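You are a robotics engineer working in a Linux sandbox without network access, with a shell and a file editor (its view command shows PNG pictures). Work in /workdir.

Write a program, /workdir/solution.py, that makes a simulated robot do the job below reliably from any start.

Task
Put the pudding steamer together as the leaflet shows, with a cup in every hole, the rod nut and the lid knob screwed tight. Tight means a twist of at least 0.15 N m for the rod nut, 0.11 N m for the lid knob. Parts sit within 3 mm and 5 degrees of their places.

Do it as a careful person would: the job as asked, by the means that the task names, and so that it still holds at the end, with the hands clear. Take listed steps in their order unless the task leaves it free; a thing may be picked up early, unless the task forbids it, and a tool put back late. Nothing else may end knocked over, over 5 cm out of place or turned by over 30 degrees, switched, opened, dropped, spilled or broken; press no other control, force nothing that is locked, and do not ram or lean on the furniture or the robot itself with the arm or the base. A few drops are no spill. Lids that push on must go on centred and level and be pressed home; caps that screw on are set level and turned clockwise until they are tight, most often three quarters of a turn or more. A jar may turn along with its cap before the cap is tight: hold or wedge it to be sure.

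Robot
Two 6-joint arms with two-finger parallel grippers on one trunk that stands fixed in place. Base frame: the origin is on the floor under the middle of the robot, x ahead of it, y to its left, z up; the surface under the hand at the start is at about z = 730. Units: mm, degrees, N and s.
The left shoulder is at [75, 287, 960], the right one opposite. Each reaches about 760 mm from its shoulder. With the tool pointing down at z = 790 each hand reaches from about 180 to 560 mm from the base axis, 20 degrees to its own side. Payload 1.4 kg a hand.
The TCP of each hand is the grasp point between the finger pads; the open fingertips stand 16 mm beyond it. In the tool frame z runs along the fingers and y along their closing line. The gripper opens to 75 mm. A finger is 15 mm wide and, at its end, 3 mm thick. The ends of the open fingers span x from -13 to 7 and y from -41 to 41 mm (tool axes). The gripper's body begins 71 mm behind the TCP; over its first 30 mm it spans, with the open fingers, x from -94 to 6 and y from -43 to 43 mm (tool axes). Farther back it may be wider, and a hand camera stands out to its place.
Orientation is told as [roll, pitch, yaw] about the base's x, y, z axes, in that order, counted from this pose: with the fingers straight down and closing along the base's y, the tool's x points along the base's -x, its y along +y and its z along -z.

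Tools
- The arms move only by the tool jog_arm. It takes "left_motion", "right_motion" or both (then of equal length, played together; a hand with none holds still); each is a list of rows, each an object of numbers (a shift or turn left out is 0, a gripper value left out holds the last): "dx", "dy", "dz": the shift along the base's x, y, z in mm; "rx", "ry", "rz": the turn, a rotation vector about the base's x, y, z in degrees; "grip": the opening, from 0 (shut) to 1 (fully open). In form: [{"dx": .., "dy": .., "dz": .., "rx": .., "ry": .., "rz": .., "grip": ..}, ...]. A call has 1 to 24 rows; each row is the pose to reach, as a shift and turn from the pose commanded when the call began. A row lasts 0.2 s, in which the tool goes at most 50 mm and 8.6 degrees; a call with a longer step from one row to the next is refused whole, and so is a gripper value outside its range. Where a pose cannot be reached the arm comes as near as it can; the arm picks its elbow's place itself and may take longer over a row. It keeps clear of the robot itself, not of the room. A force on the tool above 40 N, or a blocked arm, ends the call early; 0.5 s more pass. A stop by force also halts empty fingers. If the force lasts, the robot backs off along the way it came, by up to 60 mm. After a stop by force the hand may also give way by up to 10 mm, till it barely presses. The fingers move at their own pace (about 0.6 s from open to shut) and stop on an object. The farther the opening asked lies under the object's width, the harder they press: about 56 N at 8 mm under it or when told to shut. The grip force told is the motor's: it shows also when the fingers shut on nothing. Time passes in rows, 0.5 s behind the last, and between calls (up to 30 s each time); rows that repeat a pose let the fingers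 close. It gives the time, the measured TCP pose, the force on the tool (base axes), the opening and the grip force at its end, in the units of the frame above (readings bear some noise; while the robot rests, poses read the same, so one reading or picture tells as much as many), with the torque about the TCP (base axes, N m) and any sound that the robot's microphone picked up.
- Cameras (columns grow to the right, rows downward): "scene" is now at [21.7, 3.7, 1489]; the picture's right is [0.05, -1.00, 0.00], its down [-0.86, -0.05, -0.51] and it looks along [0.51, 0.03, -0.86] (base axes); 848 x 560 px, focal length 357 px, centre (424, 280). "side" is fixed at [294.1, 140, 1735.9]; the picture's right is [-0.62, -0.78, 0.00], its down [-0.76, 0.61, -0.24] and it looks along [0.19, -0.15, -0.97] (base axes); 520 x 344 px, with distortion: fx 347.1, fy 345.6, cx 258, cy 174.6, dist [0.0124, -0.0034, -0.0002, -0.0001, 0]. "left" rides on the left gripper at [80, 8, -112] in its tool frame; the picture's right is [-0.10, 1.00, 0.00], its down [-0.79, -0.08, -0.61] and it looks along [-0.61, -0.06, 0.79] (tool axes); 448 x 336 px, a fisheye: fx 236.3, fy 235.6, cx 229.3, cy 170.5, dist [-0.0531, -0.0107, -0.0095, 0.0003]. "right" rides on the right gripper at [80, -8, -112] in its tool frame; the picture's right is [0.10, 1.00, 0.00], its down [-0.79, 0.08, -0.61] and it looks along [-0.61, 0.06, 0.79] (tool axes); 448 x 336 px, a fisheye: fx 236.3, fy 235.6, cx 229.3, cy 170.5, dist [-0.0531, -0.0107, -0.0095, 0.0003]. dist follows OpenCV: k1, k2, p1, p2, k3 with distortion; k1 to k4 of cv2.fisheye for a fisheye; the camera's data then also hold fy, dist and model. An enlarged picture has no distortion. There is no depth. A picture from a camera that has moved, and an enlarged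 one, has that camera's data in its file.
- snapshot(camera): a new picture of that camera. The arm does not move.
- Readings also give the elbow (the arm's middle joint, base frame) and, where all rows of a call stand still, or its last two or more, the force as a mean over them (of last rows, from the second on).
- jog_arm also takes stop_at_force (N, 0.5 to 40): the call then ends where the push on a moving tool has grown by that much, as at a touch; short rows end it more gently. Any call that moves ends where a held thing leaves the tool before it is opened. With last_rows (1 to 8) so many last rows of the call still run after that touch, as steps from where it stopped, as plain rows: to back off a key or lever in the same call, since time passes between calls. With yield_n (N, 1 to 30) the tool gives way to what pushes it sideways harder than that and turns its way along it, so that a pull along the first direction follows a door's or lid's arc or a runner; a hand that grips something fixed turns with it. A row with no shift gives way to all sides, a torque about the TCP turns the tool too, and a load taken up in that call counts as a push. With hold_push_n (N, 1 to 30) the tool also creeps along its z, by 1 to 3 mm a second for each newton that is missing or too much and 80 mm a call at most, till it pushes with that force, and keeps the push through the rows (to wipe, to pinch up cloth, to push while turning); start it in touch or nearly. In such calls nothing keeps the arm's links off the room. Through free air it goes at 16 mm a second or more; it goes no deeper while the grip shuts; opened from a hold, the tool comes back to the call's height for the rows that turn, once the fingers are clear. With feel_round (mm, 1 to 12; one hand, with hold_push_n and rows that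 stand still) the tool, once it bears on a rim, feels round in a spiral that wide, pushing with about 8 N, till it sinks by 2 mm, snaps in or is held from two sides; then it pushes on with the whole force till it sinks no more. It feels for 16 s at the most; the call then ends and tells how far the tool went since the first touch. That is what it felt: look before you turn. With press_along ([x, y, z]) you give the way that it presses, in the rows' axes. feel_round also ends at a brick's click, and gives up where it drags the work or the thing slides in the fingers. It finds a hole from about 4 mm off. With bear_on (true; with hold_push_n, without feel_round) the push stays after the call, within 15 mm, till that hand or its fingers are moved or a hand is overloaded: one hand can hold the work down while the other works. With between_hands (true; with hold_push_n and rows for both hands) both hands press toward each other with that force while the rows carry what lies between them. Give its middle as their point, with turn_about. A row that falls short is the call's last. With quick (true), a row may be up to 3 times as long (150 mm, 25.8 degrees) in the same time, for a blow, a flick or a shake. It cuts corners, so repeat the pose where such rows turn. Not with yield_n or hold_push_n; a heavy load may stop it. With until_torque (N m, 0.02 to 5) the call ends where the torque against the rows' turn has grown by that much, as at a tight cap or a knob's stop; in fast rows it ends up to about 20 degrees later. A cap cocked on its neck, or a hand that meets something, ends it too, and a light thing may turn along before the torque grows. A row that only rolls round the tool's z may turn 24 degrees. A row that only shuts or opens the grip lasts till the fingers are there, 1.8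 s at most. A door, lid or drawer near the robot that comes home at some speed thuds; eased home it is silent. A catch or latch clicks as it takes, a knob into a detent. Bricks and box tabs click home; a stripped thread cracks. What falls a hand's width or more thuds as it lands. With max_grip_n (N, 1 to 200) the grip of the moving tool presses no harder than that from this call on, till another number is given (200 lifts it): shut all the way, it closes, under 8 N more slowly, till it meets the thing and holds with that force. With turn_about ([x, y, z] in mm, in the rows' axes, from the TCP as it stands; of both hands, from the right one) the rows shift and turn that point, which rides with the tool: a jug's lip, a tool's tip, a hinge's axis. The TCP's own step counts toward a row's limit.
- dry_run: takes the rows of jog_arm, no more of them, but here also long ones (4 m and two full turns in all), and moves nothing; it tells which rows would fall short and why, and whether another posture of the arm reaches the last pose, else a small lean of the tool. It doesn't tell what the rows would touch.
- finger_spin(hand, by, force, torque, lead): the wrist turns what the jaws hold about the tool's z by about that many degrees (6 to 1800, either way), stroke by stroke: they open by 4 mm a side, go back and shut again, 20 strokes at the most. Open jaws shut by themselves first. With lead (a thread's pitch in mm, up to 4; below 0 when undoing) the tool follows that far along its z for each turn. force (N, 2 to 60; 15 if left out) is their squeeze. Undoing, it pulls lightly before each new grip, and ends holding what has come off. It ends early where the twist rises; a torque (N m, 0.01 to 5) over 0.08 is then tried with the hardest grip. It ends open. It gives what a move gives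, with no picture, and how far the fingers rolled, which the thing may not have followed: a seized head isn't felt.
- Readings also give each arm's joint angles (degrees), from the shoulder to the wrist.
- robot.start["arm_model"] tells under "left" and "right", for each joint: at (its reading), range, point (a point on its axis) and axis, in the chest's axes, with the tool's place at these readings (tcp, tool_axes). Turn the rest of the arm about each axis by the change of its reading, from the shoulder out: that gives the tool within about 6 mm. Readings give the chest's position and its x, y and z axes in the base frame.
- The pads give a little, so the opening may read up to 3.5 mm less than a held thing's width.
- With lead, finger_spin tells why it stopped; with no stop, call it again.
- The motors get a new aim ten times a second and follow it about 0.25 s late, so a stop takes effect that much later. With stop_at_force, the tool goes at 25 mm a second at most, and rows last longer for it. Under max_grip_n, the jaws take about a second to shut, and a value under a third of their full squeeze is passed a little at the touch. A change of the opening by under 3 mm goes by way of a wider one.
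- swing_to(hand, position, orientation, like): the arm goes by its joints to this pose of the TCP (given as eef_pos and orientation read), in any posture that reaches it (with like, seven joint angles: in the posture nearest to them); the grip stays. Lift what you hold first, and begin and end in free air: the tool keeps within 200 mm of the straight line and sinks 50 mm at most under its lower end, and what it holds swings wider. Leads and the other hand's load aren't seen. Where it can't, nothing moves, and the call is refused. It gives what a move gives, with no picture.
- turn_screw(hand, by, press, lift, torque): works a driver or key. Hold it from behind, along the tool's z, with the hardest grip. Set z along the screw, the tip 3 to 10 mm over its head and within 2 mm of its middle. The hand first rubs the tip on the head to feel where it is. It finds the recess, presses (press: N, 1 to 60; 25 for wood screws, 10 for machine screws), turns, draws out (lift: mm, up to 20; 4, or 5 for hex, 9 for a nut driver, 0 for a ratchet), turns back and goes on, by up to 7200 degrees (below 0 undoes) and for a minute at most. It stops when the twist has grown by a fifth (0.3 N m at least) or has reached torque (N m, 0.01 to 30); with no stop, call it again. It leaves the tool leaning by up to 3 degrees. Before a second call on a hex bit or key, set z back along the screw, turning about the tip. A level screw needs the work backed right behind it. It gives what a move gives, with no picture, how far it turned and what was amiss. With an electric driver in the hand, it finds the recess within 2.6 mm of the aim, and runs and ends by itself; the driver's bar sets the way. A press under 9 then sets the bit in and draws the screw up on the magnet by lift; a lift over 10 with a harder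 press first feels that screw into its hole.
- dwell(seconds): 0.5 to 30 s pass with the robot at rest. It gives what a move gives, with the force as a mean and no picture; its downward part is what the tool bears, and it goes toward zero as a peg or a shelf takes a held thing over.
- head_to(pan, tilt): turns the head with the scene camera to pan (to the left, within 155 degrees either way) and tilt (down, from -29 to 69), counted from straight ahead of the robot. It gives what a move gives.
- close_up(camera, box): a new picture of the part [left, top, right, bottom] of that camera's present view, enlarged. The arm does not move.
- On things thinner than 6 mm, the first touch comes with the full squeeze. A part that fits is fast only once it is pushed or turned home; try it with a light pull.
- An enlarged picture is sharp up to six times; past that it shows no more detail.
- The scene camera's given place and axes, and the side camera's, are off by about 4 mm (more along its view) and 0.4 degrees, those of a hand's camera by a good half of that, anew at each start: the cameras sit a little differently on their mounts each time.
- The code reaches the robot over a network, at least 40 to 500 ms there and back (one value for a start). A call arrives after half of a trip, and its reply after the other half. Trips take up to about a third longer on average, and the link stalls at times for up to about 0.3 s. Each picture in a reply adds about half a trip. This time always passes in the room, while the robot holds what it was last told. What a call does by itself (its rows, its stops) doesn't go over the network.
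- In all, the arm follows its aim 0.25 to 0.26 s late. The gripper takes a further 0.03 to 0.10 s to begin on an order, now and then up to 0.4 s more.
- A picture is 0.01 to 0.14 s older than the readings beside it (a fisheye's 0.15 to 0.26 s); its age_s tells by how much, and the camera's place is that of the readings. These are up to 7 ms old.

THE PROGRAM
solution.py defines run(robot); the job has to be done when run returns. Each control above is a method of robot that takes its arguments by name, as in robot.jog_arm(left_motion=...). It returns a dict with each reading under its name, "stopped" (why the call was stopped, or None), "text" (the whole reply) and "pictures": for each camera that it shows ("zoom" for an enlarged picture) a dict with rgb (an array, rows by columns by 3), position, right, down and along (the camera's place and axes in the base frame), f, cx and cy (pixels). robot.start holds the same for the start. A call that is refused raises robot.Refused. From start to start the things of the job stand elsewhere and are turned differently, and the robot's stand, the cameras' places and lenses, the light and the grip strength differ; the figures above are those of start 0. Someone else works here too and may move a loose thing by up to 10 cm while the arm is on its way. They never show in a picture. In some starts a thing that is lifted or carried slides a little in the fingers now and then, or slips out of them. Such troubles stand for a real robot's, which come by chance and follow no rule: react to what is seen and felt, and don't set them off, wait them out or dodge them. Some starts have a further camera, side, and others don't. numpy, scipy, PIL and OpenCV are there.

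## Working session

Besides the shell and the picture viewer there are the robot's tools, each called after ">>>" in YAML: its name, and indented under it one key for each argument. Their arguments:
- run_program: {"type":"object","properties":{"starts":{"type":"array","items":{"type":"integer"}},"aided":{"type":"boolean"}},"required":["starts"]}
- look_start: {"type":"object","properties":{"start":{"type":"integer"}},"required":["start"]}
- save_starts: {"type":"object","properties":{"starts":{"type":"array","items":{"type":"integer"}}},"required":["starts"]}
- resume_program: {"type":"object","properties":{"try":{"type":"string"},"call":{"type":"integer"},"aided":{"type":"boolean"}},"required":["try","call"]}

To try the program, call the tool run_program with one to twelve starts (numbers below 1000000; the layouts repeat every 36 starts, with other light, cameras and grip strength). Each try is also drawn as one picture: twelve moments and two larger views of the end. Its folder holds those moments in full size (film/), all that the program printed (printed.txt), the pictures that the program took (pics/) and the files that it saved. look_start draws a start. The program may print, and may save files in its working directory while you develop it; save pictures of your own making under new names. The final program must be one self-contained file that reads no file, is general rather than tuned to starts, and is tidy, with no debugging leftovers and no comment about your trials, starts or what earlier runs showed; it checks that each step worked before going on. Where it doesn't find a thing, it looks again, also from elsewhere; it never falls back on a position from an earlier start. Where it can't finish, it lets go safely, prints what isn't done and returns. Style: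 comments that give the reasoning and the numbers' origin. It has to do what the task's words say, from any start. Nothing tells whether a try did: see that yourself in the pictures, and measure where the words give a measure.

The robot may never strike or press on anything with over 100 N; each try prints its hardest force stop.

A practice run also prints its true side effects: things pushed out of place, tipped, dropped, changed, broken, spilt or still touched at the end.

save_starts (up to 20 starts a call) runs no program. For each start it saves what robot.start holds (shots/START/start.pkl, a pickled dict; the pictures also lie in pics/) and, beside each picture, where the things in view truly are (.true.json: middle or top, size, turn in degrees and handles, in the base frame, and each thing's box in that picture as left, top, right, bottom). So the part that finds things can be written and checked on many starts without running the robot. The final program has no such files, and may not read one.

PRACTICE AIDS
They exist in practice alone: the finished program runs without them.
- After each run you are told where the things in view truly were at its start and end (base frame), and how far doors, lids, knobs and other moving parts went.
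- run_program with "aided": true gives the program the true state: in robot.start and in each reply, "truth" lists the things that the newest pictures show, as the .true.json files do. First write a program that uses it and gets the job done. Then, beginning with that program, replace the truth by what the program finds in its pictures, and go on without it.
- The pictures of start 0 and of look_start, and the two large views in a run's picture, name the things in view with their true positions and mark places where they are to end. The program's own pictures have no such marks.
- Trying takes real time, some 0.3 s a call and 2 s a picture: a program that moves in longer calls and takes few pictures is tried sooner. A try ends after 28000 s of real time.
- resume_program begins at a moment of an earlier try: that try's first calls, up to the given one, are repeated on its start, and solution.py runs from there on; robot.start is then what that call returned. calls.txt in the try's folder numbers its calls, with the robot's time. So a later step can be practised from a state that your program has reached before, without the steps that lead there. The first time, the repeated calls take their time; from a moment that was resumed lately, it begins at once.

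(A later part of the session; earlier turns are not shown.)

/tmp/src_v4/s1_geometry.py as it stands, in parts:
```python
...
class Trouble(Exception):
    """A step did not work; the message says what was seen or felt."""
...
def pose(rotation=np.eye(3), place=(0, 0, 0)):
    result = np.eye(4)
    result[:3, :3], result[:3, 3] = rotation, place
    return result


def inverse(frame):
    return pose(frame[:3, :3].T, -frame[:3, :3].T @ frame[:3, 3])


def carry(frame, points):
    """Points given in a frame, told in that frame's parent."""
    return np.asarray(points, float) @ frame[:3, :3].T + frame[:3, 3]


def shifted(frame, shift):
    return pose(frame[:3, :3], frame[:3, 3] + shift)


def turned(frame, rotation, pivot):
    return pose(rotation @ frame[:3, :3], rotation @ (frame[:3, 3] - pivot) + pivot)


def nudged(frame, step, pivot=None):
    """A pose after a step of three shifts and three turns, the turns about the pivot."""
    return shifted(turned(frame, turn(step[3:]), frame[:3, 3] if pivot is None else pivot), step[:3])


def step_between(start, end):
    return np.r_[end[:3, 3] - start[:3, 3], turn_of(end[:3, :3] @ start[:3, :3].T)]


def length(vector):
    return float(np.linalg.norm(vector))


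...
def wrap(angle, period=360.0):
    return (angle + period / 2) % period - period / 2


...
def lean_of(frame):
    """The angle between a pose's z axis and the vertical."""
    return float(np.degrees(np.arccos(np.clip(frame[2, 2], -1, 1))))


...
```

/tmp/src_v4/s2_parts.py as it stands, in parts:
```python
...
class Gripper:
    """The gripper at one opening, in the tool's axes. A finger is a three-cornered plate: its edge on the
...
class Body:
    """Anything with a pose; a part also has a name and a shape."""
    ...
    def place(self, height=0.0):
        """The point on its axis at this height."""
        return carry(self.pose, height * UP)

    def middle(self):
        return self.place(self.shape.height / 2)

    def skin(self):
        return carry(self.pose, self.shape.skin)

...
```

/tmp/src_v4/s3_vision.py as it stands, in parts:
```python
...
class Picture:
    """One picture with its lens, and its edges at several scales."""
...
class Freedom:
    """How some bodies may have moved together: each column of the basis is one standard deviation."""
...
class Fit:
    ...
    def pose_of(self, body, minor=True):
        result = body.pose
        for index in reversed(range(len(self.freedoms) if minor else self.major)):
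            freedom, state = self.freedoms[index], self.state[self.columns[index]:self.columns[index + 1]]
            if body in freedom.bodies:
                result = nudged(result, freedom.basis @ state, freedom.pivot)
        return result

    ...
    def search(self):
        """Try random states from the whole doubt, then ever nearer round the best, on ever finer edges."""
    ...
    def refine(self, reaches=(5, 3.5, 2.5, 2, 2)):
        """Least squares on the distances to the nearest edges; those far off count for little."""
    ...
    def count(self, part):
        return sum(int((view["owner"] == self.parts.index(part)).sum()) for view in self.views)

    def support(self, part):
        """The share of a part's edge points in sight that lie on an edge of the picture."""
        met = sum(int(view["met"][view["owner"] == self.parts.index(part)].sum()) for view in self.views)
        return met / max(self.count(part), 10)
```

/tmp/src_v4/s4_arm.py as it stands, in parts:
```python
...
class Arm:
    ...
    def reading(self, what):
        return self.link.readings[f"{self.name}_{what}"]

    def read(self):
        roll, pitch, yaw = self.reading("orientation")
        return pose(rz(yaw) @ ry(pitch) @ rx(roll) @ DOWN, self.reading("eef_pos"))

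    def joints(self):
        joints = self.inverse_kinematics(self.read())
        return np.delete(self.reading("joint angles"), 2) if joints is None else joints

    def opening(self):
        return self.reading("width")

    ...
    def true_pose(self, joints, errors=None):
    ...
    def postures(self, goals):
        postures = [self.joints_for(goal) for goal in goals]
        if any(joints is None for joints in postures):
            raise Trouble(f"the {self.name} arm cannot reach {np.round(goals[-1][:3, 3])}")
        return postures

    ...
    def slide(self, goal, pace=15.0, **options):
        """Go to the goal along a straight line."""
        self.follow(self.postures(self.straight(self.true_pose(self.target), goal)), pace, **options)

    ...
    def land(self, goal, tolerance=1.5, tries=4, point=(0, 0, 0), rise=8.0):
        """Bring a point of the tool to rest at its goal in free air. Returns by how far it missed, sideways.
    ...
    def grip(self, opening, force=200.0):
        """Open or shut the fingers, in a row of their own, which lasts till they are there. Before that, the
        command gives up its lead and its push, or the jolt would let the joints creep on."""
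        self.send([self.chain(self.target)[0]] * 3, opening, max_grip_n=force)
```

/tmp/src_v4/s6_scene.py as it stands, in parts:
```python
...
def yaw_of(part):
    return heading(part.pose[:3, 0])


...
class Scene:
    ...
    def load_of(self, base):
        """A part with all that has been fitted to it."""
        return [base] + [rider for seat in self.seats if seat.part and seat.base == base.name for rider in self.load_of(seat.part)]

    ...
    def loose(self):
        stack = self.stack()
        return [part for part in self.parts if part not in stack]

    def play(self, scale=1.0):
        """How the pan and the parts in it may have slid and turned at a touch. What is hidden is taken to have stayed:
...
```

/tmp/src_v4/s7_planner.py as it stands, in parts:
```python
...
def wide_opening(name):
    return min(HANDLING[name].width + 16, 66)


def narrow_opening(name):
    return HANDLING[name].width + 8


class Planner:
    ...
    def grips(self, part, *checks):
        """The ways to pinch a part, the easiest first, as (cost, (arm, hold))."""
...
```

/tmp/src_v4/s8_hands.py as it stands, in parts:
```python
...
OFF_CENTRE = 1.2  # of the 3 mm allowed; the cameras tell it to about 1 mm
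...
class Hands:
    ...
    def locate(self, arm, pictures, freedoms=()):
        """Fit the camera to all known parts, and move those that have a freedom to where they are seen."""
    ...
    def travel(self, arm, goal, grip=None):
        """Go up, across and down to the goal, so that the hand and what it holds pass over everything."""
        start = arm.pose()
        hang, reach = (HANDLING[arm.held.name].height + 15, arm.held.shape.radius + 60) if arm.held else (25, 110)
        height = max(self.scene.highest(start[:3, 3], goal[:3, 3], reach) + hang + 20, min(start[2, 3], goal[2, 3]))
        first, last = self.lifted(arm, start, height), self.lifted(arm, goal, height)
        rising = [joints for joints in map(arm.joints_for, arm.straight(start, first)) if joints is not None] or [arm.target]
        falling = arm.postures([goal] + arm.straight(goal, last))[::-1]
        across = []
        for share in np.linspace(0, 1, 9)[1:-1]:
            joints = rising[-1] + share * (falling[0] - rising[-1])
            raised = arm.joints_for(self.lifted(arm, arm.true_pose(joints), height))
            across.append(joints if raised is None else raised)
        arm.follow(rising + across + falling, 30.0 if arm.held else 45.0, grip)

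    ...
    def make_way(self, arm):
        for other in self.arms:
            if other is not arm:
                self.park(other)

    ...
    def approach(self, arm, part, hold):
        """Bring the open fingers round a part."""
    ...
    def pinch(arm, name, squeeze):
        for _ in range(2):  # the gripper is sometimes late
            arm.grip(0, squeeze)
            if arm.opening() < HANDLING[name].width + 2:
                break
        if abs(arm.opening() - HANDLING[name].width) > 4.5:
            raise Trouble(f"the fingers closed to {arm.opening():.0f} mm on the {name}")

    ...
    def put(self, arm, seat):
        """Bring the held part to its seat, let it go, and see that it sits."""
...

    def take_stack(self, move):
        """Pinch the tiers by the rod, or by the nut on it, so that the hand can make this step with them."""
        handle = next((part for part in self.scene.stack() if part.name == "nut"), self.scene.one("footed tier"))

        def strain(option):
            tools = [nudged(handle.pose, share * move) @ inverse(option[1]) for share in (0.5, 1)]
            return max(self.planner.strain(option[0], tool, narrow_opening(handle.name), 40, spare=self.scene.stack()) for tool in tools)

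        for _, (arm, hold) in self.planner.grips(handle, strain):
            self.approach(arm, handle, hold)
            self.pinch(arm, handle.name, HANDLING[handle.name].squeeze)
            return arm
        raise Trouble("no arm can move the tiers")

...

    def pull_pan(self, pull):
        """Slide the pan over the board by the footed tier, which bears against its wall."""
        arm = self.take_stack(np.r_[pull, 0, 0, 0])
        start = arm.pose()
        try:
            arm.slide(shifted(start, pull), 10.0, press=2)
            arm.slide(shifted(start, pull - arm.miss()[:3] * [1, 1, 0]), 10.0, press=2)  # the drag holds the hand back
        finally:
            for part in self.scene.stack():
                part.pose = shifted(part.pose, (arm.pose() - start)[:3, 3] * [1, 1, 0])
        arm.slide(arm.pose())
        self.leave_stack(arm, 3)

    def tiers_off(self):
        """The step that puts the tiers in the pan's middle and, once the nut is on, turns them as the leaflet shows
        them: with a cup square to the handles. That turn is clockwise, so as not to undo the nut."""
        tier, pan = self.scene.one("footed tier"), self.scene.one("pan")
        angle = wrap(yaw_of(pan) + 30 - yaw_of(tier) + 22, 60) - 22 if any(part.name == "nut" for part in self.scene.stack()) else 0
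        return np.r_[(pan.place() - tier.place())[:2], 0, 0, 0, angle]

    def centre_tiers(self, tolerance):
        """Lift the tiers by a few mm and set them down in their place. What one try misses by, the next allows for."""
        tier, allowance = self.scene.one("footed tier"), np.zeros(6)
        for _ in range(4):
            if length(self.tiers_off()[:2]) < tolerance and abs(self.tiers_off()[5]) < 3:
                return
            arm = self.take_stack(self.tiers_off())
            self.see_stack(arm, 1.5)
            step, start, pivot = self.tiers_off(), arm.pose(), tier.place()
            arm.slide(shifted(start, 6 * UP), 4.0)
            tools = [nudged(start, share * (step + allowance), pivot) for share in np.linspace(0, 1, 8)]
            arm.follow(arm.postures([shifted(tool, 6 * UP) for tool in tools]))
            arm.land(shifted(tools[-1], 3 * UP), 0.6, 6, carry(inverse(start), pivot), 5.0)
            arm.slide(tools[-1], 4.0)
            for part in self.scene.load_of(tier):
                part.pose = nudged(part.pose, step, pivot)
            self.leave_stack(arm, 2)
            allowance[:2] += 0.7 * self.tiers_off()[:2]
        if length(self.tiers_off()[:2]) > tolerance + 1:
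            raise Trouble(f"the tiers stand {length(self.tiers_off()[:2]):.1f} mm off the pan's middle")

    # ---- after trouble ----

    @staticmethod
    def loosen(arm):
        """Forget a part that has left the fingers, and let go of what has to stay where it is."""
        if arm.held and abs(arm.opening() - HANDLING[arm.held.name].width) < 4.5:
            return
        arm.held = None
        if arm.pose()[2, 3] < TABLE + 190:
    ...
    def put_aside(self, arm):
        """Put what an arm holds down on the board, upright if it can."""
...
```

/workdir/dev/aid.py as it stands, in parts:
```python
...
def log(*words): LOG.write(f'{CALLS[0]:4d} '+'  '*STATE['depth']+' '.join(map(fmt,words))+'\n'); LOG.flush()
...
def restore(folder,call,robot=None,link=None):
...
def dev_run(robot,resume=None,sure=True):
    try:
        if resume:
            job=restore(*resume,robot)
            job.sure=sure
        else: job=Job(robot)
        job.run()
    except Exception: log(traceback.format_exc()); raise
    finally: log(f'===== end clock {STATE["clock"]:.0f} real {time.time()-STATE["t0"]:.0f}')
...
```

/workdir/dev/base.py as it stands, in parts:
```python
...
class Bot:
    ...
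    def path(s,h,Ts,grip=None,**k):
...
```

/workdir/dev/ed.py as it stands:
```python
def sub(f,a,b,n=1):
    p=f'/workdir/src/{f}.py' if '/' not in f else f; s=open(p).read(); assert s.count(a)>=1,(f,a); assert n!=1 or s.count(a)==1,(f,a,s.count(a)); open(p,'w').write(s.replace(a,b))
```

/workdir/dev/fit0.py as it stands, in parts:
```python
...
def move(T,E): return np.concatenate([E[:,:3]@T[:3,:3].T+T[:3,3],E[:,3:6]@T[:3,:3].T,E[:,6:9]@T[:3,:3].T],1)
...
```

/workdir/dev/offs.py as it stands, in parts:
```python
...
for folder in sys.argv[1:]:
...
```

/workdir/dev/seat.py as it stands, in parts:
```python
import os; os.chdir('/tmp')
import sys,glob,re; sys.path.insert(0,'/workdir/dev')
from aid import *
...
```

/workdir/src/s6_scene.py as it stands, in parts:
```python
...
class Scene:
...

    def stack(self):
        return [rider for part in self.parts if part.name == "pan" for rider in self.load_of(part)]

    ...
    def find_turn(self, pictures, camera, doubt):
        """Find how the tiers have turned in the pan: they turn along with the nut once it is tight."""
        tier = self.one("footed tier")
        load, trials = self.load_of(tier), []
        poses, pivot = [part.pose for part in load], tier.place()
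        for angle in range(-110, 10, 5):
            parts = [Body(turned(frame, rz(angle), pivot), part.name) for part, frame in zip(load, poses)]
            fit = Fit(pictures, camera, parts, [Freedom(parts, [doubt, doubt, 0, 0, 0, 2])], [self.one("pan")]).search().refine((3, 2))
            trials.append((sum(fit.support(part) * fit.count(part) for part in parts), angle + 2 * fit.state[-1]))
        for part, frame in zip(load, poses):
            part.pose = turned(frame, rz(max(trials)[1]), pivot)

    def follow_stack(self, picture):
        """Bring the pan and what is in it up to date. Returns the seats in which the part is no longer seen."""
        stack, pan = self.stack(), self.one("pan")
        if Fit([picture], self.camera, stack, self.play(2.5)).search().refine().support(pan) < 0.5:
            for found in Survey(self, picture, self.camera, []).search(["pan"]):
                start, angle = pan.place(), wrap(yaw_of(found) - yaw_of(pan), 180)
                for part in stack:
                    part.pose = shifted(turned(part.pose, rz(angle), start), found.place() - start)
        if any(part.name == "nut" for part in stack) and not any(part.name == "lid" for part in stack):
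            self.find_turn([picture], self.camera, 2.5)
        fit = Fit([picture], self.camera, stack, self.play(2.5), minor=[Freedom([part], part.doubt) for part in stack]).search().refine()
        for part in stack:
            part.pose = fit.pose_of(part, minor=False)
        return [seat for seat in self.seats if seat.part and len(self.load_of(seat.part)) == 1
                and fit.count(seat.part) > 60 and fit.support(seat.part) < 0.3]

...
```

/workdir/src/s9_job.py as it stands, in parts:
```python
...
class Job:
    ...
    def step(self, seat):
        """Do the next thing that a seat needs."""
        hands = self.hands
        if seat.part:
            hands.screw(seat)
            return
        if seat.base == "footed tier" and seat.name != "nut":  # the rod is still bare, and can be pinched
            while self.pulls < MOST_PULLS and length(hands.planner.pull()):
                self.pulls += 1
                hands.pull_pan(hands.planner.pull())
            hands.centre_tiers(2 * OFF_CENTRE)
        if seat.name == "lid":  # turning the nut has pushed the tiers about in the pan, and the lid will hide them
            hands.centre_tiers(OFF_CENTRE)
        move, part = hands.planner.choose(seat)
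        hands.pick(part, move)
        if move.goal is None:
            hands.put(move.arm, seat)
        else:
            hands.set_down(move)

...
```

```bash
cd /workdir/dev; cat > /tmp/e1.py <<'EOF'
import sys; sys.path.insert(0,'/workdir/dev')
from ed import sub
s=open('/workdir/src/s8_hands.py').read()
a=s.index('    def take_stack(self, move):'); b=s.index('    def pull_pan(self, pull):')
s=s[:a]+'''    def stack_grip(self, move):
        """The handle for the tiers, which is their rod or the nut on it, and an arm and a hold that can make this step with them."""
        handle = next((part for part in self.scene.stack() if part.name == "nut"), self.scene.one("footed tier"))

        def strain(option):
            tools = [nudged(handle.pose, share * move) @ inverse(option[1]) for share in (0.5, 1)]
            return max(self.planner.strain(option[0], tool, narrow_opening(handle.name), 40, spare=self.scene.stack()) for tool in tools)

        for _, (arm, hold) in self.planner.grips(handle, strain):
            return handle, arm, hold
        raise Trouble("no arm can move the tiers")

    def take_stack(self, move):
        handle, arm, hold = self.stack_grip(move)
        self.approach(arm, handle, hold)
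        self.pinch(arm, handle.name, HANDLING[handle.name].squeeze)
        return arm

    def leave_stack(self, arm, play):
        arm.grip(arm.opening() + 12)
        arm.slide(shifted(arm.pose(), 35 * UP), 8.0)
        self.see_stack(arm, play)

    def inspect_stack(self):
        handle, arm, hold = self.stack_grip(np.zeros(6))
        self.make_way(arm)
        self.travel(arm, shifted(handle.pose @ inverse(hold), 35 * UP), wide_opening(handle.name))
        self.see_stack(arm, 2)

    def see_stack(self, arm, play):
        """Look at the pan and the tiers. Tiers that stand on their feet meet two thirds or more of their
        edges as drawn; those that have caught on the pan's ledge lean by 4 degrees or more, and meet under half."""
        pan, tier = self.scene.one("pan"), self.scene.one("footed tier")
        load, pictures = self.scene.load_of(tier), self.pictures(arm, pan.skin())
        fit = self.locate(arm, pictures, self.scene.play(play))
        if any(fit.support(part) < 0.6 for part in load if part.name.endswith("tier") and fit.count(part) > 60):
            fit = self.locate(arm, pictures, self.scene.play(play) + [Freedom(load, [2, 2, 3, 4, 4, 0], tier.middle())])
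        if fit.support(pan) < 0.45:
            raise Trouble("the pan is not where it was expected")
        if lean_of(tier.pose) < 2.5:
            self.scene.move_load(tier, pose(rz(yaw_of(tier)), np.r_[tier.middle()[:2], self.scene.seats[0].place()[2]]))

'''+s[b:]
a=s.index('    def tiers_off(self):'); b=s.index('    # ---- after trouble ----')
s=s[:a]+'''    def tiers_off(self):
        """The step that stands the tiers in the pan's middle and, once the nut is on, turns them as the leaflet shows
        them: with a cup square to the handles. That turn is clockwise, so as not to undo the nut."""
        tier, pan = self.scene.one("footed tier"), self.scene.one("pan")
        angle = wrap(yaw_of(pan) + 30 - yaw_of(tier) + 22, 60) - 22 if any(part.name == "nut" for part in self.scene.stack()) else 0
        return step_between(tier.pose, pose(rz(yaw_of(tier) + angle), self.scene.seats[0].place()))

    def centre_tiers(self, tolerance):
        """Lift the tiers over the pan's ledge, where they hang free while the hand finds its place, and lower them
        from there. What one try misses by, the next allows for."""
        tier, allowance, ledge = self.scene.one("footed tier"), np.zeros(3), HANDLING["footed tier"].gates[-1][0]

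        def within(distance, angle):
            return length(self.tiers_off()[:2]) < distance and length(self.tiers_off()[3:]) < angle

        for _ in range(4):
            if within(tolerance, 3):
                return
            arm = self.take_stack(self.tiers_off())
            self.see_stack(arm, 1.5)
            hold, goal = inverse(arm.pose()) @ tier.pose, nudged(tier.pose, self.tiers_off())
            tool = shifted(goal, allowance) @ inverse(hold)
            arm.slide(shifted(arm.pose(), (ledge + RUN_UP) * UP), 5.0)
            arm.slide(shifted(tool, (ledge + RUN_UP) * UP))
            arm.land(shifted(tool, (ledge + 4.5) * UP), 0.6, 6, hold[:3, 3])
            arm.slide(shifted(tool, -1 * UP), 4.0)
            self.scene.move_load(tier, goal)
            self.leave_stack(arm, 2)
            if lean_of(tier.pose) < 2.5:
                allowance[:2] += 0.6 * self.tiers_off()[:2]
        if not within(tolerance + 1, 4):
            raise Trouble(f"the tiers stand {length(self.tiers_off()[:2]):.1f} mm off the pan's middle "
                          f"and lean by {lean_of(tier.pose):.0f} degrees")

'''+s[b:]
open('/workdir/src/s8_hands.py','w').write(s)
sub('s8_hands','''            for part in self.scene.stack():
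                part.pose = shifted(part.pose, (arm.pose() - start)[:3, 3] * [1, 1, 0])
''','''            self.scene.move_load(pan, shifted(pan.pose, (arm.pose() - start)[:3, 3] * [1, 1, 0]))
''')
sub('s8_hands','''        start = arm.pose()
        try:
            arm.slide(shifted(start, pull), 10.0''','''        start, pan = arm.pose(), self.scene.one("pan")
        try:
            arm.slide(shifted(start, pull), 10.0''')
sub('s6_scene','''    def stack(self):
''','''    def move_load(self, base, frame):
        """Give a part this pose; what is fitted to it goes along."""
        change = frame @ inverse(base.pose)
        for part in self.load_of(base):
            part.pose = change @ part.pose

    def stack(self):
''')
sub('s6_scene','''                start, angle = pan.place(), wrap(yaw_of(found) - yaw_of(pan), 180)
                for part in stack:
                    part.pose = shifted(turned(part.pose, rz(angle), start), found.place() - start)
''','''                self.move_load(pan, pose(rz(yaw_of(pan) + wrap(yaw_of(found) - yaw_of(pan), 180)), found.place()))
''')
sub('s6_scene','''        load, trials = self.load_of(tier), []
        poses, pivot = [part.pose for part in load], tier.place()
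        for angle in range(-110, 10, 5):
            parts = [Body(turned(frame, rz(angle), pivot), part.name) for part, frame in zip(load, poses)]
''','''        pivot, trials = tier.place(), []
        for angle in range(-110, 10, 5):
            parts = [Body(turned(part.pose, rz(angle), pivot), part.name) for part in self.load_of(tier)]
''')
sub('s6_scene','''        for part, frame in zip(load, poses):
            part.pose = turned(frame, rz(max(trials)[1]), pivot)
''','''        self.move_load(tier, turned(tier.pose, rz(max(trials)[1]), pivot))
''')
sub('s9_job','''        if seat.base == "footed tier" and seat.name != "nut":  # the rod is still bare, and can be pinched
''','''        clear = not any(map(self.scene.in_pan, self.scene.loose()))
        if clear and seat.base == "footed tier" and seat.name != "nut":  # the rod is still bare, and can be pinched
''')
sub('s9_job','''        if seat.name == "lid":  # turning the nut has pushed the tiers about in the pan, and the lid will hide them
            hands.centre_tiers(OFF_CENTRE)
''','''        if clear and seat.name == "lid":  # turning the nut has pushed the tiers about in the pan, and the lid will hide them
            hands.inspect_stack()
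            hands.centre_tiers(OFF_CENTRE)
''')
sub('s9_job','''        if move.goal is None:
            hands.put(move.arm, seat)
''','''        if seat.name == "lid" and not clear:  # it has come to rest askew, and may have pushed the tiers
            hands.put_aside(move.arm)
        elif move.goal is None:
            hands.put(move.arm, seat)
''')
EOF
python3 /tmp/e1.py
cat > /tmp/t1.py <<'EOF'
import sys; sys.path.insert(0,'/workdir/dev')
from lib import *
import glob
for pat in ['0619','0635','0648','0651','0660','0672','0683','0696']:
    f=glob.glob(f'/workdir/runs/034_start17/{pat}_*locate.pkl')[0]; D=load(f)
    pics=[Picture(p) for p in D['pics']]; cam=Body(D['camfit'])
    parts=[Body(pf,n) for n,p,pf,d in D['parts']]
    pan=next(p for p in parts if p.name=='pan'); tier=next(p for p in parts if p.name=='footed tier')
    ld=[tier]+[p for p in parts if p.name not in('pan','board','lid','knob','footed tier')]
    scr=[Body(p,shape=Gripper(2*h)) for n,p,h in D['screens']]
    fr=[Freedom([cam]+scr,[1,1,1,.2,.2,.2]),Freedom([pan]+ld,[2,2,0,0,0,2]),Freedom(ld,[3,3,0,0,0,4]),Freedom(ld,[2,2,3,4,4,0],tier.middle())]
    t0=time.time()
    fit=Fit(pics,cam,parts,fr,scr,[Freedom([p],KNOWN,p.middle()) for p in parts]).search().refine()
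    T={t['name']:t for t in D['truth']}
    P=fit.pose_of(pan,False); Q=fit.pose_of(tier,False); flat=next(p for p in parts if p.name=='flat tier')
    print(pat,'lean %.1f'%lean_of(Q),'mid-pan',carry(Q,[0,0,46.7])-P[:3,3]-[0,0,49.1],'sup %.2f'%fit.support(flat),'true',T['footed tier']['tilt'],np.array(T['footed tier']['centre'])-T['steamer pan']['centre']-[0,0,26.5],'%.1fs'%(time.time()-t0))
EOF
python3 /tmp/t1.py
```

```text
0619 lean 0.2 mid-pan [-0.82  1.21  0.18] sup 0.90 true 0 [-1.   2.  -0.5] 0.3s
0635 lean 0.4 mid-pan [-0.79  1.81 -0.06] sup 0.88 true 0 [-1.   2.  -0.5] 0.2s
0648 lean 4.2 mid-pan [ 5.84 -1.3   3.87] sup 0.93 true 5 [4.  0.  4.5] 0.2s
0651 lean 4.1 mid-pan [ 5.84 -0.72  4.33] sup 0.89 true 5 [4.  0.  4.5] 0.2s
0660 lean 4.2 mid-pan [ 6.09 -1.26  3.8 ] sup 0.85 true 5 [4.  0.  4.5] 0.2s
0672 lean 5.7 mid-pan [-2.35 -0.14  2.14] sup 0.85 true 6 [-3.   0.   2.5] 0.3s
0683 lean 5.6 mid-pan [-1.9  -0.15  2.91] sup 0.85 true 6 [-3.   0.   2.5] 0.2s
0696 lean 2.9 mid-pan [-1.29 -0.11  1.98] sup 0.65 true 5 [-2.   1.   3.5] 0.3s
```

```bash
cd /workdir; sed -i 's/if lean_of(tier.pose) < 2.5:/if lean_of(tier.pose) < 2:/' src/s8_hands.py; python3 - <<'EOF'
import sys; sys.path.insert(0,'/workdir/dev')
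from ed import sub
sub('/workdir/dev/aid.py','''            job.sure=sure
''','''            job.sure=sure
            if not sure:
                for arm in job.hands.arms: arm.aim,arm.target,arm.way=arm.read(),arm.joints(),np.zeros(6)
''')
EOF
dev/mk.sh 034_start17 596 False; cat solution.py
```

```text
import sys; sys.path.insert(0,'/workdir/dev')
from aid import *
def run(robot): dev_run(robot,('034_start17',596),False)
```

>>> resume_program:
  try: "034_start17"
  call: 648
  aided: true

```text
start 17: the program ran to its end; ended at 1778 s after 329 calls; force stops 0; side effects: none; picture: runs/035_start17/film.png
truly, at the start (base frame, mm): steamer pan middle [641.0, -126.0, 765.0], turned 92.0 degrees; footed tier middle [423.0, -110.0, 788.0], turned -90.0 degrees; spacer tube middle [373.0, -479.0, 750.0], turned -12.0 degrees; flat tier middle [590.0, -342.0, 750.0], turned -90.0 degrees; pudding cup middle [359.0, 180.0, 758.0], turned -66.0 degrees; pudding cup middle [356.0, 99.0, 758.0], turned -149.0 degrees; pudding cup middle [382.0, 1.0, 758.0], turned 90.0 degrees; pudding cup middle [442.0, 162.0, 758.0], turned -53.0 degrees; pudding cup middle [463.0, 82.0, 758.0], turned 90.0 degrees; pudding cup middle [323.0, -251.0, 751.0], turned 76.0 degrees; domed lid middle [595.0, 102.0, 791.0], turned 90.0 degrees; rod nut middle [475.0, -308.0, 751.0], turned 27.0 degrees; lid knob middle [401.0, -334.0, 756.0], turned -52.0 degrees; green t-shirt middle [486.0, 340.0, 760.0], its own corners (two of the hem, then the upper outer ends) [[507.0, 385.0, 736.0], [473.0, 333.0, 761.0], [575.0, 429.0, 736.0], [403.0, 370.0, 735.0]], the middle of its top edge [583.0, 260.0, 737.0], 20% lying open; steamer board middle [515.0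, -120.0, 741.0], turned -90.0 degrees; wash tray middle [612.0, 340.0, 755.0], turned -90.0 degrees
truly, at the end (base frame, mm): steamer pan middle [492.0, -76.0, 765.0], turned 89.0 degrees; footed tier middle [490.0, -77.0, 791.0], turned 148.0 degrees; spacer tube middle [490.0, -76.0, 790.0], turned -62.0 degrees; flat tier middle [490.0, -76.0, 818.0], turned 148.0 degrees; pudding cup middle [532.0, -78.0, 766.0], turned 153.0 degrees; pudding cup middle [467.0, -113.0, 766.0], turned 74.0 degrees; pudding cup middle [469.0, -40.0, 766.0], turned -37.0 degrees; pudding cup middle [529.0, -78.0, 809.0], turned 178.0 degrees; pudding cup middle [469.0, -111.0, 809.0], turned -40.0 degrees; pudding cup middle [471.0, -41.0, 809.0], turned -88.0 degrees; domed lid middle [490.0, -76.0, 825.0], turned 50.0 degrees; rod nut middle [490.0, -77.0, 836.0], turned -34.0 degrees; lid knob middle [490.0, -76.0, 878.0], turned -5.0 degrees; green t-shirt middle [486.0, 340.0, 760.0], its own corners (two of the hem, then the upper outer ends) [[507.0, 385.0, 736.0], [473.0, 333.0, 761.0], [575.0, 429.0, 736.0], [403.0, 370.0, 735.0]], the middle of its top edge [583.0, 260.0, 737.0], 20% lying open; folded maroon t-shirt middle [535.0, -573.0, 761.0], turned -89.0 degrees; folded grey t-shirt middle [543.0, -568.0, 740.0], turned -91.0 degrees
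The steamer is put together.
```

```bash
cd /workdir; grep -vE 'follow|grip=' runs/035_start17/log.txt | awk '$1<=740' | cut -c1-200 | head -80; cd dev;  python3 offs.py 035_start17
```

```text
 596 ===== take_stock clock 0 real 1052
 597 slide= loosen [494.2 -65.2 903.8] miss [0.0 0.0 0.0 0.0 0.0 0.0] F [-1.4 0.2 -0.7] Tz 0.03 w 35.60
 599 travel= r-0/39 [270.0 -470.0 990.0] miss [-1.7 -1.4 -1.4 0.0 0.5 0.0]
 599 survey
 604   * 0604_001_head_picture cam [0.0 0.0 0.0 0.0 0.0 0.0] boar:128:0.92
 604 survey= pan[489.2 -69.0 764.6]l0 e[-5.8 5.0 -0.4]t0; foot[493.3 -70.0 791.1]l0 e[-5.7 4.0 -4.9]t5; cup[534.2 -72.4 766.0]l0 e[-8.8 4.6 -9.0]t5; cup[474.9 -33.4 765.9]l0 e[-6.1 4.6 -3.1]t5; cup[47
 604 put_aside left
 604 put_aside right
 604 ===== seat 10 lid clock 1195 real 1062
 605 travel= r10/0 [492.8 -70.3 883.0] miss [-2.3 1.0 -3.7 -0.1 0.7 0.0]
 607 * 0607_004_locate cam [2.5 -1.0 -1.2 0.3 0.5 0.2] boar:69:0.99 pan:187:0.86 foot:42:0.93 cup:10:0.90 flat:274:0.43 cup:246:0.71 cup:138:0.52 cup:212:0.61 nut:128:0.76 lid:154:0.79 pan[0.3 1.2 0.0
 607 * 0607_005_locate cam [-0.3 -0.5 0.1 0.1 -0.1 0.1] boar:69:0.99 pan:165:0.90 foot:44:0.91 flat:268:0.90 cup:246:0.87 cup:106:0.64 cup:212:0.80 nut:122:0.89 lid:148:0.82 foot[4.1 -1.6 4.3 -0.5 -4.
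 607 see_stack= [-8.1 0.9 -4.2 0.3 4.9 3.7] pan[489.6 -68.0 764.6]l0 e[-5.4 6.0 -0.4]t0; foot[493.7 -68.5 795.2]l5 e[-5.3 5.5 -0.8]t5
 607 centre_tiers 1.20 [-8.1 0.9 -4.2 0.3 4.9 3.7]
 608   travel= r14/-0 [485.5 -68.0 885.4] miss [-0.5 -0.7 -3.1 -0.3 0.4 -0.2]
 610   * 0610_006_locate cam [-0.0 -1.1 -0.3 0.1 -0.1 -0.0] boar:55:0.98 pan:80:0.84 foot:29:0.90 cup:15:0.60 flat:161:0.89 cup:138:0.75 cup:86:0.66 cup:144:0.80 nut:128:0.84 lid:86:0.80 pan[-0.8 0.2 
 610   look_at= nut[488.9 -67.9 839.7]l5 e[-6.1 6.1 -0.3]t5 over seat [-0.1 0.0 0.8]
 612   land= approach miss [0.2 -0.4 -0.4 0.0 -0.1 0.2] F [-0.1 0.6 1.1] Tz -0.01 w 40.60
 613   slide= sink [487.4 -68.1 851.8] miss [0.4 -0.9 -1.0 -0.1 -0.0 0.0] F [0.0 0.2 0.6] Tz -0.03 w 40.60
 615   * 0615_007_locate cam [-0.2 0.1 0.2 0.0 -0.1 0.1] boar:51:0.98 pan:75:0.84 foot:28:0.82 cup:16:0.69 flat:159:0.87 cup:127:0.79 cup:50:0.58 cup:115:0.75 nut:136:0.85 lid:71:0.93 foot[0.4 -1.2 0.
 615   look_at= nut[489.3 -69.0 839.6]l5 e[-5.7 5.0 -0.4]t5 over seat [-0.1 0.0 0.7]
 618   * 0618_008_locate cam [-0.3 0.5 0.4 -0.2 0.0 -0.0] boar:68:0.99 pan:153:0.86 foot:50:0.96 cup:32:0.69 flat:246:0.87 cup:242:0.79 cup:74:0.54 cup:178:0.71 nut:90:0.89 lid:83:0.93 foot[-0.9 1.1 0
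 618   see_stack= [-7.4 0.3 -4.2 0.4 4.9 3.0] pan[488.7 -68.5 764.6]l0 e[-6.3 5.5 -0.4]t0; foot[492.2 -68.3 795.2]l5 e[-5.8 4.7 -0.8]t5
 619   slide= centre_tiers [487.2 -68.3 871.8] miss [-3.1 -1.7 -9.0 -0.4 1.5 -0.1] F [-0.9 -0.6 -3.9] Tz 0.02 w 23.70
 620   slide= centre_tiers [488.6 -69.0 868.0] miss [-2.3 -1.2 -10.1 -0.5 1.1 0.1] F [-0.4 -0.3 -3.9] Tz -0.02 w 23.70
 626   land= centre_tiers miss [0.5 -0.4 3.0 0.3 -0.3 0.0] F [-0.8 -1.1 -4.2] Tz 0.01 w 23.70
 627   slide= centre_tiers [488.6 -69.0 847.0] miss [0.8 0.3 1.6 0.2 -0.2 0.1] F [0.6 0.6 -0.7] Tz -0.01 w 23.70
 629   slide= leave_stack [491.3 -67.4 886.9] miss [5.8 2.9 16.2 1.0 -1.8 -0.1] F [-0.6 0.0 0.1] Tz -0.01 w 35.50
 631   * 0631_009_locate cam [-0.2 -0.2 -0.2 0.1 0.0 -0.0] boar:71:0.97 pan:165:0.85 foot:39:0.90 cup:12:1.00 flat:302:0.90 cup:248:0.81 cup:146:0.74 cup:224:0.79 nut:124:0.92 lid:174:0.87 foot[1.1 1.
 631   see_stack= [-1.1 -0.6 0.0 0.0 -0.0 1.2] pan[488.7 -68.1 764.6]l0 e[-6.3 5.9 -0.4]t0; foot[489.8 -67.5 791.1]l0 e[-6.2 5.5 0.1]t0
 632   travel= r10/0 [489.3 -67.7 881.6] miss [4.4 1.9 8.7 0.6 -0.9 -0.4]
 634   * 0634_010_locate cam [-0.3 -0.2 -0.3 0.0 0.1 -0.0] boar:54:0.98 pan:84:0.82 foot:27:0.85 flat:183:0.90 cup:145:0.77 cup:99:0.72 cup:151:0.75 nut:124:0.85 lid:96:0.77
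 634   look_at= nut[489.8 -67.7 835.7]l0 e[-6.2 5.3 -0.3]t0 over seat [-0.0 0.0 0.8]
 636   land= approach miss [-1.0 -0.3 -0.9 -0.3 0.3 -0.2] F [0.0 1.9 -0.7] Tz 0.01 w 40.60
 637   slide= sink [489.3 -68.0 847.9] miss [-0.4 -0.3 -1.2 -0.0 -0.1 -0.2] F [0.5 0.4 -0.4] Tz -0.01 w 40.60
 639   * 0639_011_locate cam [-0.3 -0.3 0.1 0.1 -0.1 0.1] boar:52:0.98 pan:74:0.85 foot:27:0.93 cup:13:0.62 flat:154:0.86 cup:128:0.80 cup:50:0.66 cup:104:0.76 nut:136:0.87 lid:69:0.88
 639   look_at= nut[489.6 -68.2 835.6]l0 e[-6.4 4.8 -0.4]t0 over seat [-0.0 0.0 0.6]
 642   * 0642_012_locate cam [0.3 -0.2 0.2 0.1 -0.0 -0.0] boar:68:0.99 pan:148:0.86 foot:50:0.96 cup:32:0.62 flat:244:0.91 cup:240:0.78 cup:76:0.70 cup:190:0.73 nut:90:0.91 lid:125:0.94
 642   see_stack= [-1.0 -0.6 0.0 0.0 -0.0 0.4] pan[488.0 -68.5 764.6]l0 e[-7.0 5.5 -0.4]t0; foot[489.1 -67.9 791.1]l0 e[-6.9 5.1 -0.9]t0
 643   slide= centre_tiers [489.1 -68.0 868.4] miss [-2.6 -1.6 -7.2 -0.3 0.9 -0.2] F [-1.9 -0.5 -3.9] Tz 0.01 w 23.80
 644   slide= centre_tiers [487.4 -68.9 868.4] miss [-3.3 -1.6 -11.0 -0.4 1.1 -0.2] F [1.8 1.6 -3.1] Tz 0.00 w 23.80
 650   land= centre_tiers miss [-0.7 -0.8 0.0 -0.0 -0.1 -0.2] F [-0.3 -0.6 -2.3] Tz 0.01 w 23.80
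 651   slide= centre_tiers [487.4 -68.9 847.4] miss [1.3 0.7 5.1 0.1 -0.4 0.1] F [-0.6 -0.7 -2.3] Tz -0.06 w 23.70
 653   slide= leave_stack [490.2 -66.7 890.2] miss [5.2 2.6 18.7 1.1 -2.1 0.2] F [-1.4 -0.5 0.1] Tz 0.00 w 35.50
 655   * 0655_013_locate cam [-1.5 -0.8 -1.2 0.2 -0.3 -0.0] boar:68:0.99 pan:161:0.91 foot:33:0.33 flat:313:0.50 cup:250:0.56 cup:144:0.42 cup:220:0.67 nut:124:0.84 lid:161:0.87 foot[0.4 1.2 0.0 -0.0 
 655   * 0655_014_locate cam [0.1 -0.2 0.1 0.0 0.1 0.0] boar:69:0.99 pan:155:0.94 foot:41:0.63 cup:25:0.84 flat:298:0.87 cup:240:0.77 cup:136:0.68 cup:214:0.75 nut:130:0.92 lid:195:0.88 foot[-6.4 -3.0
 655   see_stack= [5.9 2.2 -3.1 1.6 -3.9 3.1] pan[487.9 -68.0 764.6]l0 e[-7.1 6.0 -0.4]t0; foot[485.2 -69.0 794.1]l4 e[-6.8 6.0 -0.9]t5
 656   travel= r11/0 [490.2 -67.3 884.3] miss [2.6 1.4 10.3 0.3 -1.0 -0.3]
 658   * 0658_015_locate cam [-0.0 -0.1 -0.2 0.0 0.1 0.1] boar:54:0.98 pan:77:0.86 foot:24:0.54 cup:15:0.60 flat:189:0.90 cup:138:0.78 cup:98:0.68 cup:149:0.79 nut:132:0.86 lid:101:0.85 pan[0.1 -0.9 0
 658   look_at= nut[488.7 -68.5 838.7]l4 e[-6.3 5.5 -0.3]t5 over seat [0.0 0.0 0.9]
 660   land= approach miss [-0.6 0.1 -1.1 -0.2 0.4 0.2] F [1.5 0.2 0.0] Tz 0.03 w 40.60
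 661   slide= sink [488.4 -68.8 850.9] miss [-1.8 0.3 -0.9 -0.3 0.5 0.3] F [-2.9 -1.0 -0.5] Tz -0.01 w 40.60
 663   * 0663_016_locate cam [-0.1 -0.6 -0.2 0.1 -0.2 0.0] boar:51:0.98 pan:67:0.93 foot:27:0.89 cup:37:0.65 flat:162:0.77 cup:122:0.78 cup:48:0.73 cup:111:0.72 nut:140:0.86 lid:78:0.86 cup[-0.8 -0.4 
 663   look_at= nut[488.0 -68.8 838.9]l4 e[-7.0 5.2 -0.1]t5 over seat [0.0 0.0 1.1]
 666   * 0666_017_locate cam [-0.1 -0.4 -0.5 0.0 -0.0 -0.0] boar:67:0.99 pan:134:0.96 foot:52:0.83 cup:74:0.66 flat:246:0.77 cup:226:0.82 cup:66:0.74 cup:184:0.71 nut:94:0.86 lid:130:0.94
 666   see_stack= [6.2 2.5 -3.1 1.6 -3.9 2.4] pan[487.8 -68.7 764.6]l0 e[-7.2 5.3 -0.4]t0; foot[484.8 -70.0 794.1]l4 e[-7.2 5.0 -0.9]t5
 667   slide= centre_tiers [487.3 -69.2 869.5] miss [-1.0 -0.3 -3.2 -0.2 0.5 0.0] F [0.1 -0.2 -3.6] Tz 0.00 w 23.80
 668   slide= centre_tiers [485.9 -69.9 866.5] miss [-4.7 -1.7 -11.0 -0.8 1.7 0.0] F [1.7 0.9 -3.3] Tz 0.03 w 23.80
 674   land= centre_tiers miss [0.1 -0.3 -0.9 -0.1 -0.2 -0.1] F [0.6 0.8 -3.2] Tz -0.02 w 23.70
 675   slide= centre_tiers [485.9 -69.9 845.5] miss [1.5 0.4 3.8 -0.1 -0.2 -0.1] F [-0.6 0.7 -1.7] Tz 0.01 w 23.70
 677   slide= leave_stack [489.1 -68.4 888.5] miss [8.4 3.5 16.9 1.1 -1.8 -0.0] F [-0.4 0.0 -0.6] Tz 0.00 w 35.40
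 679   * 0679_018_locate cam [0.4 0.3 0.6 -0.0 0.1 0.0] boar:69:0.99 pan:128:0.85 foot:25:0.84 cup:13:0.77 flat:287:0.92 cup:229:0.84 cup:142:0.66 cup:220:0.76 nut:124:0.90 lid:198:0.92 foot[-1.8 -0.9
 679   see_stack= [1.3 0.6 0.0 0.0 -0.0 2.5] pan[487.3 -69.1 764.6]l0 e[-6.7 4.9 -0.4]t0; foot[485.9 -69.7 791.1]l0 e[-7.1 5.3 0.1]t0
 680   travel= r10/0 [485.4 -70.0 881.9] miss [6.9 2.3 14.4 0.7 -1.9 -0.2]
 682   * 0682_019_locate cam [0.3 -0.1 0.7 -0.0 0.1 -0.0] boar:54:0.98 pan:84:0.81 foot:22:0.73 flat:188:0.91 cup:147:0.77 cup:108:0.70 cup:154:0.79 nut:124:0.81 lid:100:0.85 foot[0.1 0.8 0.0 0.0 -0.0
 682   look_at= nut[486.0 -68.9 835.9]l0 e[-7.0 6.1 -0.1]t0 over seat [-0.0 -0.0 0.9]
 686   land= approach miss [-1.0 -0.2 -1.8 -0.0 0.3 0.2] F [0.8 0.4 -0.6] Tz -0.04 w 40.40
 687   slide= sink [485.5 -69.1 848.0] miss [0.4 1.2 1.7 0.4 -0.1 0.1] F [2.8 1.9 0.7] Tz 0.01 w 40.40
 689   * 0689_020_locate cam [-0.6 -0.2 -0.3 -0.0 0.1 0.1] boar:52:0.98 pan:73:0.88 foot:27:0.81 cup:13:0.62 flat:154:0.85 cup:129:0.78 cup:50:0.56 cup:102:0.84 nut:136:0.82 lid:71:0.87
 689   look_at= nut[486.7 -69.2 835.6]l0 e[-6.3 5.8 -0.4]t0 over seat [-0.0 -0.0 0.7]
 692   * 0692_021_locate cam [0.2 0.0 0.4 -0.0 -0.0 0.0] boar:69:1.00 pan:146:0.86 foot:48:0.92 cup:20:0.80 flat:248:0.86 cup:242:0.77 cup:74:0.59 cup:182:0.73 nut:90:0.89 lid:136:0.92 foot[-1.4 1.0 0
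 692   see_stack= [1.7 -0.7 0.0 0.0 -0.0 1.8] pan[487.0 -68.8 764.6]l0 e[-7.0 5.2 -0.4]t0; foot[485.3 -68.1 791.1]l0 e[-6.7 5.9 0.1]t0
 693   slide= centre_tiers [485.1 -68.8 869.1] miss [-2.9 -1.7 -8.8 -0.5 1.0 0.0] F [-0.5 -0.3 -3.3] Tz 0.02 w 23.70
 694   slide= centre_tiers [487.0 -69.5 869.1] miss [-2.5 -1.0 -8.3 -0.4 1.0 0.2] F [-2.2 -1.2 -3.2] Tz 0.01 w 23.70
 700   land= centre_tiers miss [-0.7 -1.3 -1.5 -0.1 0.2 0.1] F [1.0 -0.2 -2.4] Tz -0.02 w 23.70
 701   slide= centre_tiers [487.0 -69.5 848.1] miss [-0.8 -0.5 2.8 0.0 0.1 0.1] F [0.1 0.9 -0.5] Tz 0.02 w 23.70
 703   slide= leave_stack [491.7 -66.8 893.3] miss [4.1 2.6 15.8 1.0 -1.8 -0.0] F [-1.6 -0.2 0.1] Tz -0.01 w 35.50
 705   * 0705_022_locate cam [0.2 -0.1 -0.1 0.1 -0.1 -0.0] boar:70:0.99 pan:151:0.89 foot:32:0.84 flat:294:0.92 cup:248:0.82 cup:154:0.68 cup:222:0.83 nut:124:0.93 lid:196:0.87 foot[-2.2 -0.6 0.0 -0.0
 705   see_stack= [1.6 0.8 0.0 0.0 0.0 1.2] pan[486.4 -68.6 764.6]l0 e[-6.6 5.4 -0.4]t0; foot[484.8 -69.4 791.1]l0 e[-6.2 6.6 0.1]t0
 705 pick lid [590.2 107.4 790.0] lean 0.00 l35/0 cost 8.51
035_start17
  0631 pan[495.0, -74.0]y90.0 off[1. 1.]
  0679 pan[494.0, -74.0]y90.0 off[-1. -1.]
  0692 pan[494.0, -74.0]y90.0 off[-2.  0.]
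  0705 pan[493.0, -74.0]y90.0 off[-2. -2.]
  0733 pan[493.0, -74.0]y90.0 off[-1. -2.]
  0742 pan[493.0, -74.0]y90.0 off[-1. -2.] L
  0776 pan[493.0, -74.0]y90.0 off[-1. -1.] L
  0799 pan[493.0, -74.0]y90.0 off[-2. -1.] L
  0818 pan[493.0, -74.0]y90.0 off[-2. -2.] L
  0838 pan[493.0, -75.0]y90.0 off[-2. -1.] L
  0858 pan[493.0, -75.0]y89.0 off[-2. -1.] L
  0868 pan[492.0, -75.0]y89.0 off[-1. -1.] L
  0878 pan[492.0, -75.0]y89.0 off[-2. -1.] L
  0888 pan[492.0, -75.0]y89.0 off[-2. -2.] L
  0918 pan[492.0, -76.0]y89.0 off[-2. -1.] L
```

```bash
cd /workdir; for n in 'footed tier' 'flat tier' 'lid' 'cup'; do echo -n "$n: "; awk -v n="$n" '/ put /{on=index($0," put " n)>0} /put=/{on=0} on&&/land= pass_gate/{for(i=1;i<=NF;i++) if($i=="F"){v=$(i+3); gsub(/\]/,"",v); s+=v;c++}} END{print s/c,c}' runs/03[0-4]*/log.txt; done
cat > /tmp/e2.py <<'EOF'
import sys; sys.path.insert(0,'/workdir/dev')
from ed import sub
sub('s4_arm','def land(self, goal, tolerance=1.5, tries=4, point=(0, 0, 0), rise=8.0):','def land(self, goal, tolerance=1.5, tries=4, point=(0, 0, 0), rise=8.0, **options):')
sub('s4_arm','end + run_up / 2, end], 7.0)','end + run_up / 2, end], 7.0, **options)')
sub('s8_hands','''            arm.slide(shifted(arm.pose(), (ledge + RUN_UP) * UP), 5.0)
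            arm.slide(shifted(tool, (ledge + RUN_UP) * UP))
            arm.land(shifted(tool, (ledge + 4.5) * UP), 0.6, 6, hold[:3, 3])
            arm.slide(shifted(tool, -1 * UP), 4.0)
''','''            arm.slide(shifted(arm.pose(), 28 * UP), 5.0, press=-weight)
            arm.slide(shifted(tool, 28 * UP), press=-weight)
            arm.land(shifted(tool, 18 * UP), 1.5, 4, hold[:3, 3], 12.0, press=-weight)
            arm.land(tool, 0.6, 6, hold[:3, 3], 18.0, press=-weight)
''')
sub('s8_hands','''        tier, allowance, ledge = self.scene.one("footed tier"), np.zeros(3), HANDLING["footed tier"].gates[-1][0]
''','''        tier, allowance = self.scene.one("footed tier"), np.zeros(3)
        weight = sum(1.0 if part.name.endswith("tier") else 0.17 for part in self.scene.load_of(tier))
''')
EOF
python3 /tmp/e2.py
cat > solution.py <<'EOF'
import sys; sys.path.insert(0,'/workdir/dev')
from aid import *
import aid
_f=Arm.follow
def f(self,postures,*a,**k):
    r=_f(self,postures,*a,**k)
    if k.get('press',0)<0:
        goal=self.true_pose(postures[-1]); log('   feet',carry(self.pose(),[0,0,100])-carry(goal,[0,0,100]),'F',np.array(self.reading('force')))
    return r
Arm.follow=f
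def run(robot):
    job=restore('034_start17',596,robot)
    for arm in job.hands.arms: arm.aim,arm.target,arm.way=arm.read(),arm.joints(),np.zeros(6)
    job.hands.inspect_stack()
    for k in range(2):
        try: job.hands.centre_tiers(0.01)
        except Trouble as e: log(e)
    job.hands.planner.arms=job.hands.arms[:1]
    try: job.hands.centre_tiers(0.01)
    except Trouble as e: log(e)
EOF
```

```text
footed tier: flat tier: lid: cup: awk: cmd. line:1: (FILENAME=runs/034_start19/log.txt FNR=787) fatal: division by zero attempted
awk: cmd. line:1: (FILENAME=runs/034_start19/log.txt FNR=787) fatal: division by zero attempted
awk: cmd. line:1: (FILENAME=runs/034_start19/log.txt FNR=787) fatal: division by zero attempted
awk: cmd. line:1: (FILENAME=runs/034_start19/log.txt FNR=787) fatal: division by zero attempted
```

>>> resume_program:
  try: "034_start17"
  call: 648
  aided: true

```text
start 17: the program ran to its end; ended at 1690 s after 296 calls; force stops 0; side effects: none; picture: runs/036_start17/film.png
truly, at the start (base frame, mm): steamer pan middle [641.0, -126.0, 765.0], turned 92.0 degrees; footed tier middle [423.0, -110.0, 788.0], turned -90.0 degrees; spacer tube middle [373.0, -479.0, 750.0], turned -12.0 degrees; flat tier middle [590.0, -342.0, 750.0], turned -90.0 degrees; pudding cup middle [359.0, 180.0, 758.0], turned -66.0 degrees; pudding cup middle [356.0, 99.0, 758.0], turned -149.0 degrees; pudding cup middle [382.0, 1.0, 758.0], turned 90.0 degrees; pudding cup middle [442.0, 162.0, 758.0], turned -53.0 degrees; pudding cup middle [463.0, 82.0, 758.0], turned 90.0 degrees; pudding cup middle [323.0, -251.0, 751.0], turned 76.0 degrees; domed lid middle [595.0, 102.0, 791.0], turned 90.0 degrees; rod nut middle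 [475.0, -308.0, 751.0], turned 27.0 degrees; lid knob middle [401.0, -334.0, 756.0], turned -52.0 degrees; green t-shirt middle [486.0, 340.0, 760.0], its own corners (two of the hem, then the upper outer ends) [[507.0, 385.0, 736.0], [473.0, 333.0, 761.0], [575.0, 429.0, 736.0], [403.0, 370.0, 735.0]], the middle of its top edge [583.0, 260.0, 737.0], 20% lying open; steamer board middle [515.0, -120.0, 741.0], turned -90.0 degrees; wash tray middle [612.0, 340.0, 755.0], turned -90.0 degrees
truly, at the end (base frame, mm): steamer pan middle [488.0, -66.0, 765.0], turned 92.0 degrees; footed tier middle [483.0, -61.0, 797.0], turned 103.0 degrees; flat tier middle [487.0, -65.0, 823.0], turned 102.0 degrees; pudding cup middle [505.0, -88.0, 764.0], turned 104.0 degrees; pudding cup middle [439.0, -67.0, 777.0], turned 30.0 degrees; pudding cup middle [493.0, -19.0, 777.0], turned -83.0 degrees; pudding cup middle [513.0, -93.0, 804.0], turned 133.0 degrees; pudding cup middle [445.0, -74.0, 818.0], turned -85.0 degrees; pudding cup middle [498.0, -24.0, 818.0], turned -137.0 degrees; domed lid middle [595.0, 102.0, 791.0], turned 90.0 degrees; rod nut middle [490.0, -69.0, 840.0], turned -79.0 degrees; lid knob middle [401.0, -334.0, 756.0], turned -52.0 degrees; steamer board middle [515.0, -120.0, 741.0], turned -90.0 degrees; folded maroon t-shirt middle [535.0, -573.0, 761.0], turned -89.0 degrees; folded grey t-shirt middle [543.0, -568.0, 740.0], turned -91.0 degrees; leaflet middle [873.0, -135.0, 863.0], turned -89.0 degrees
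```

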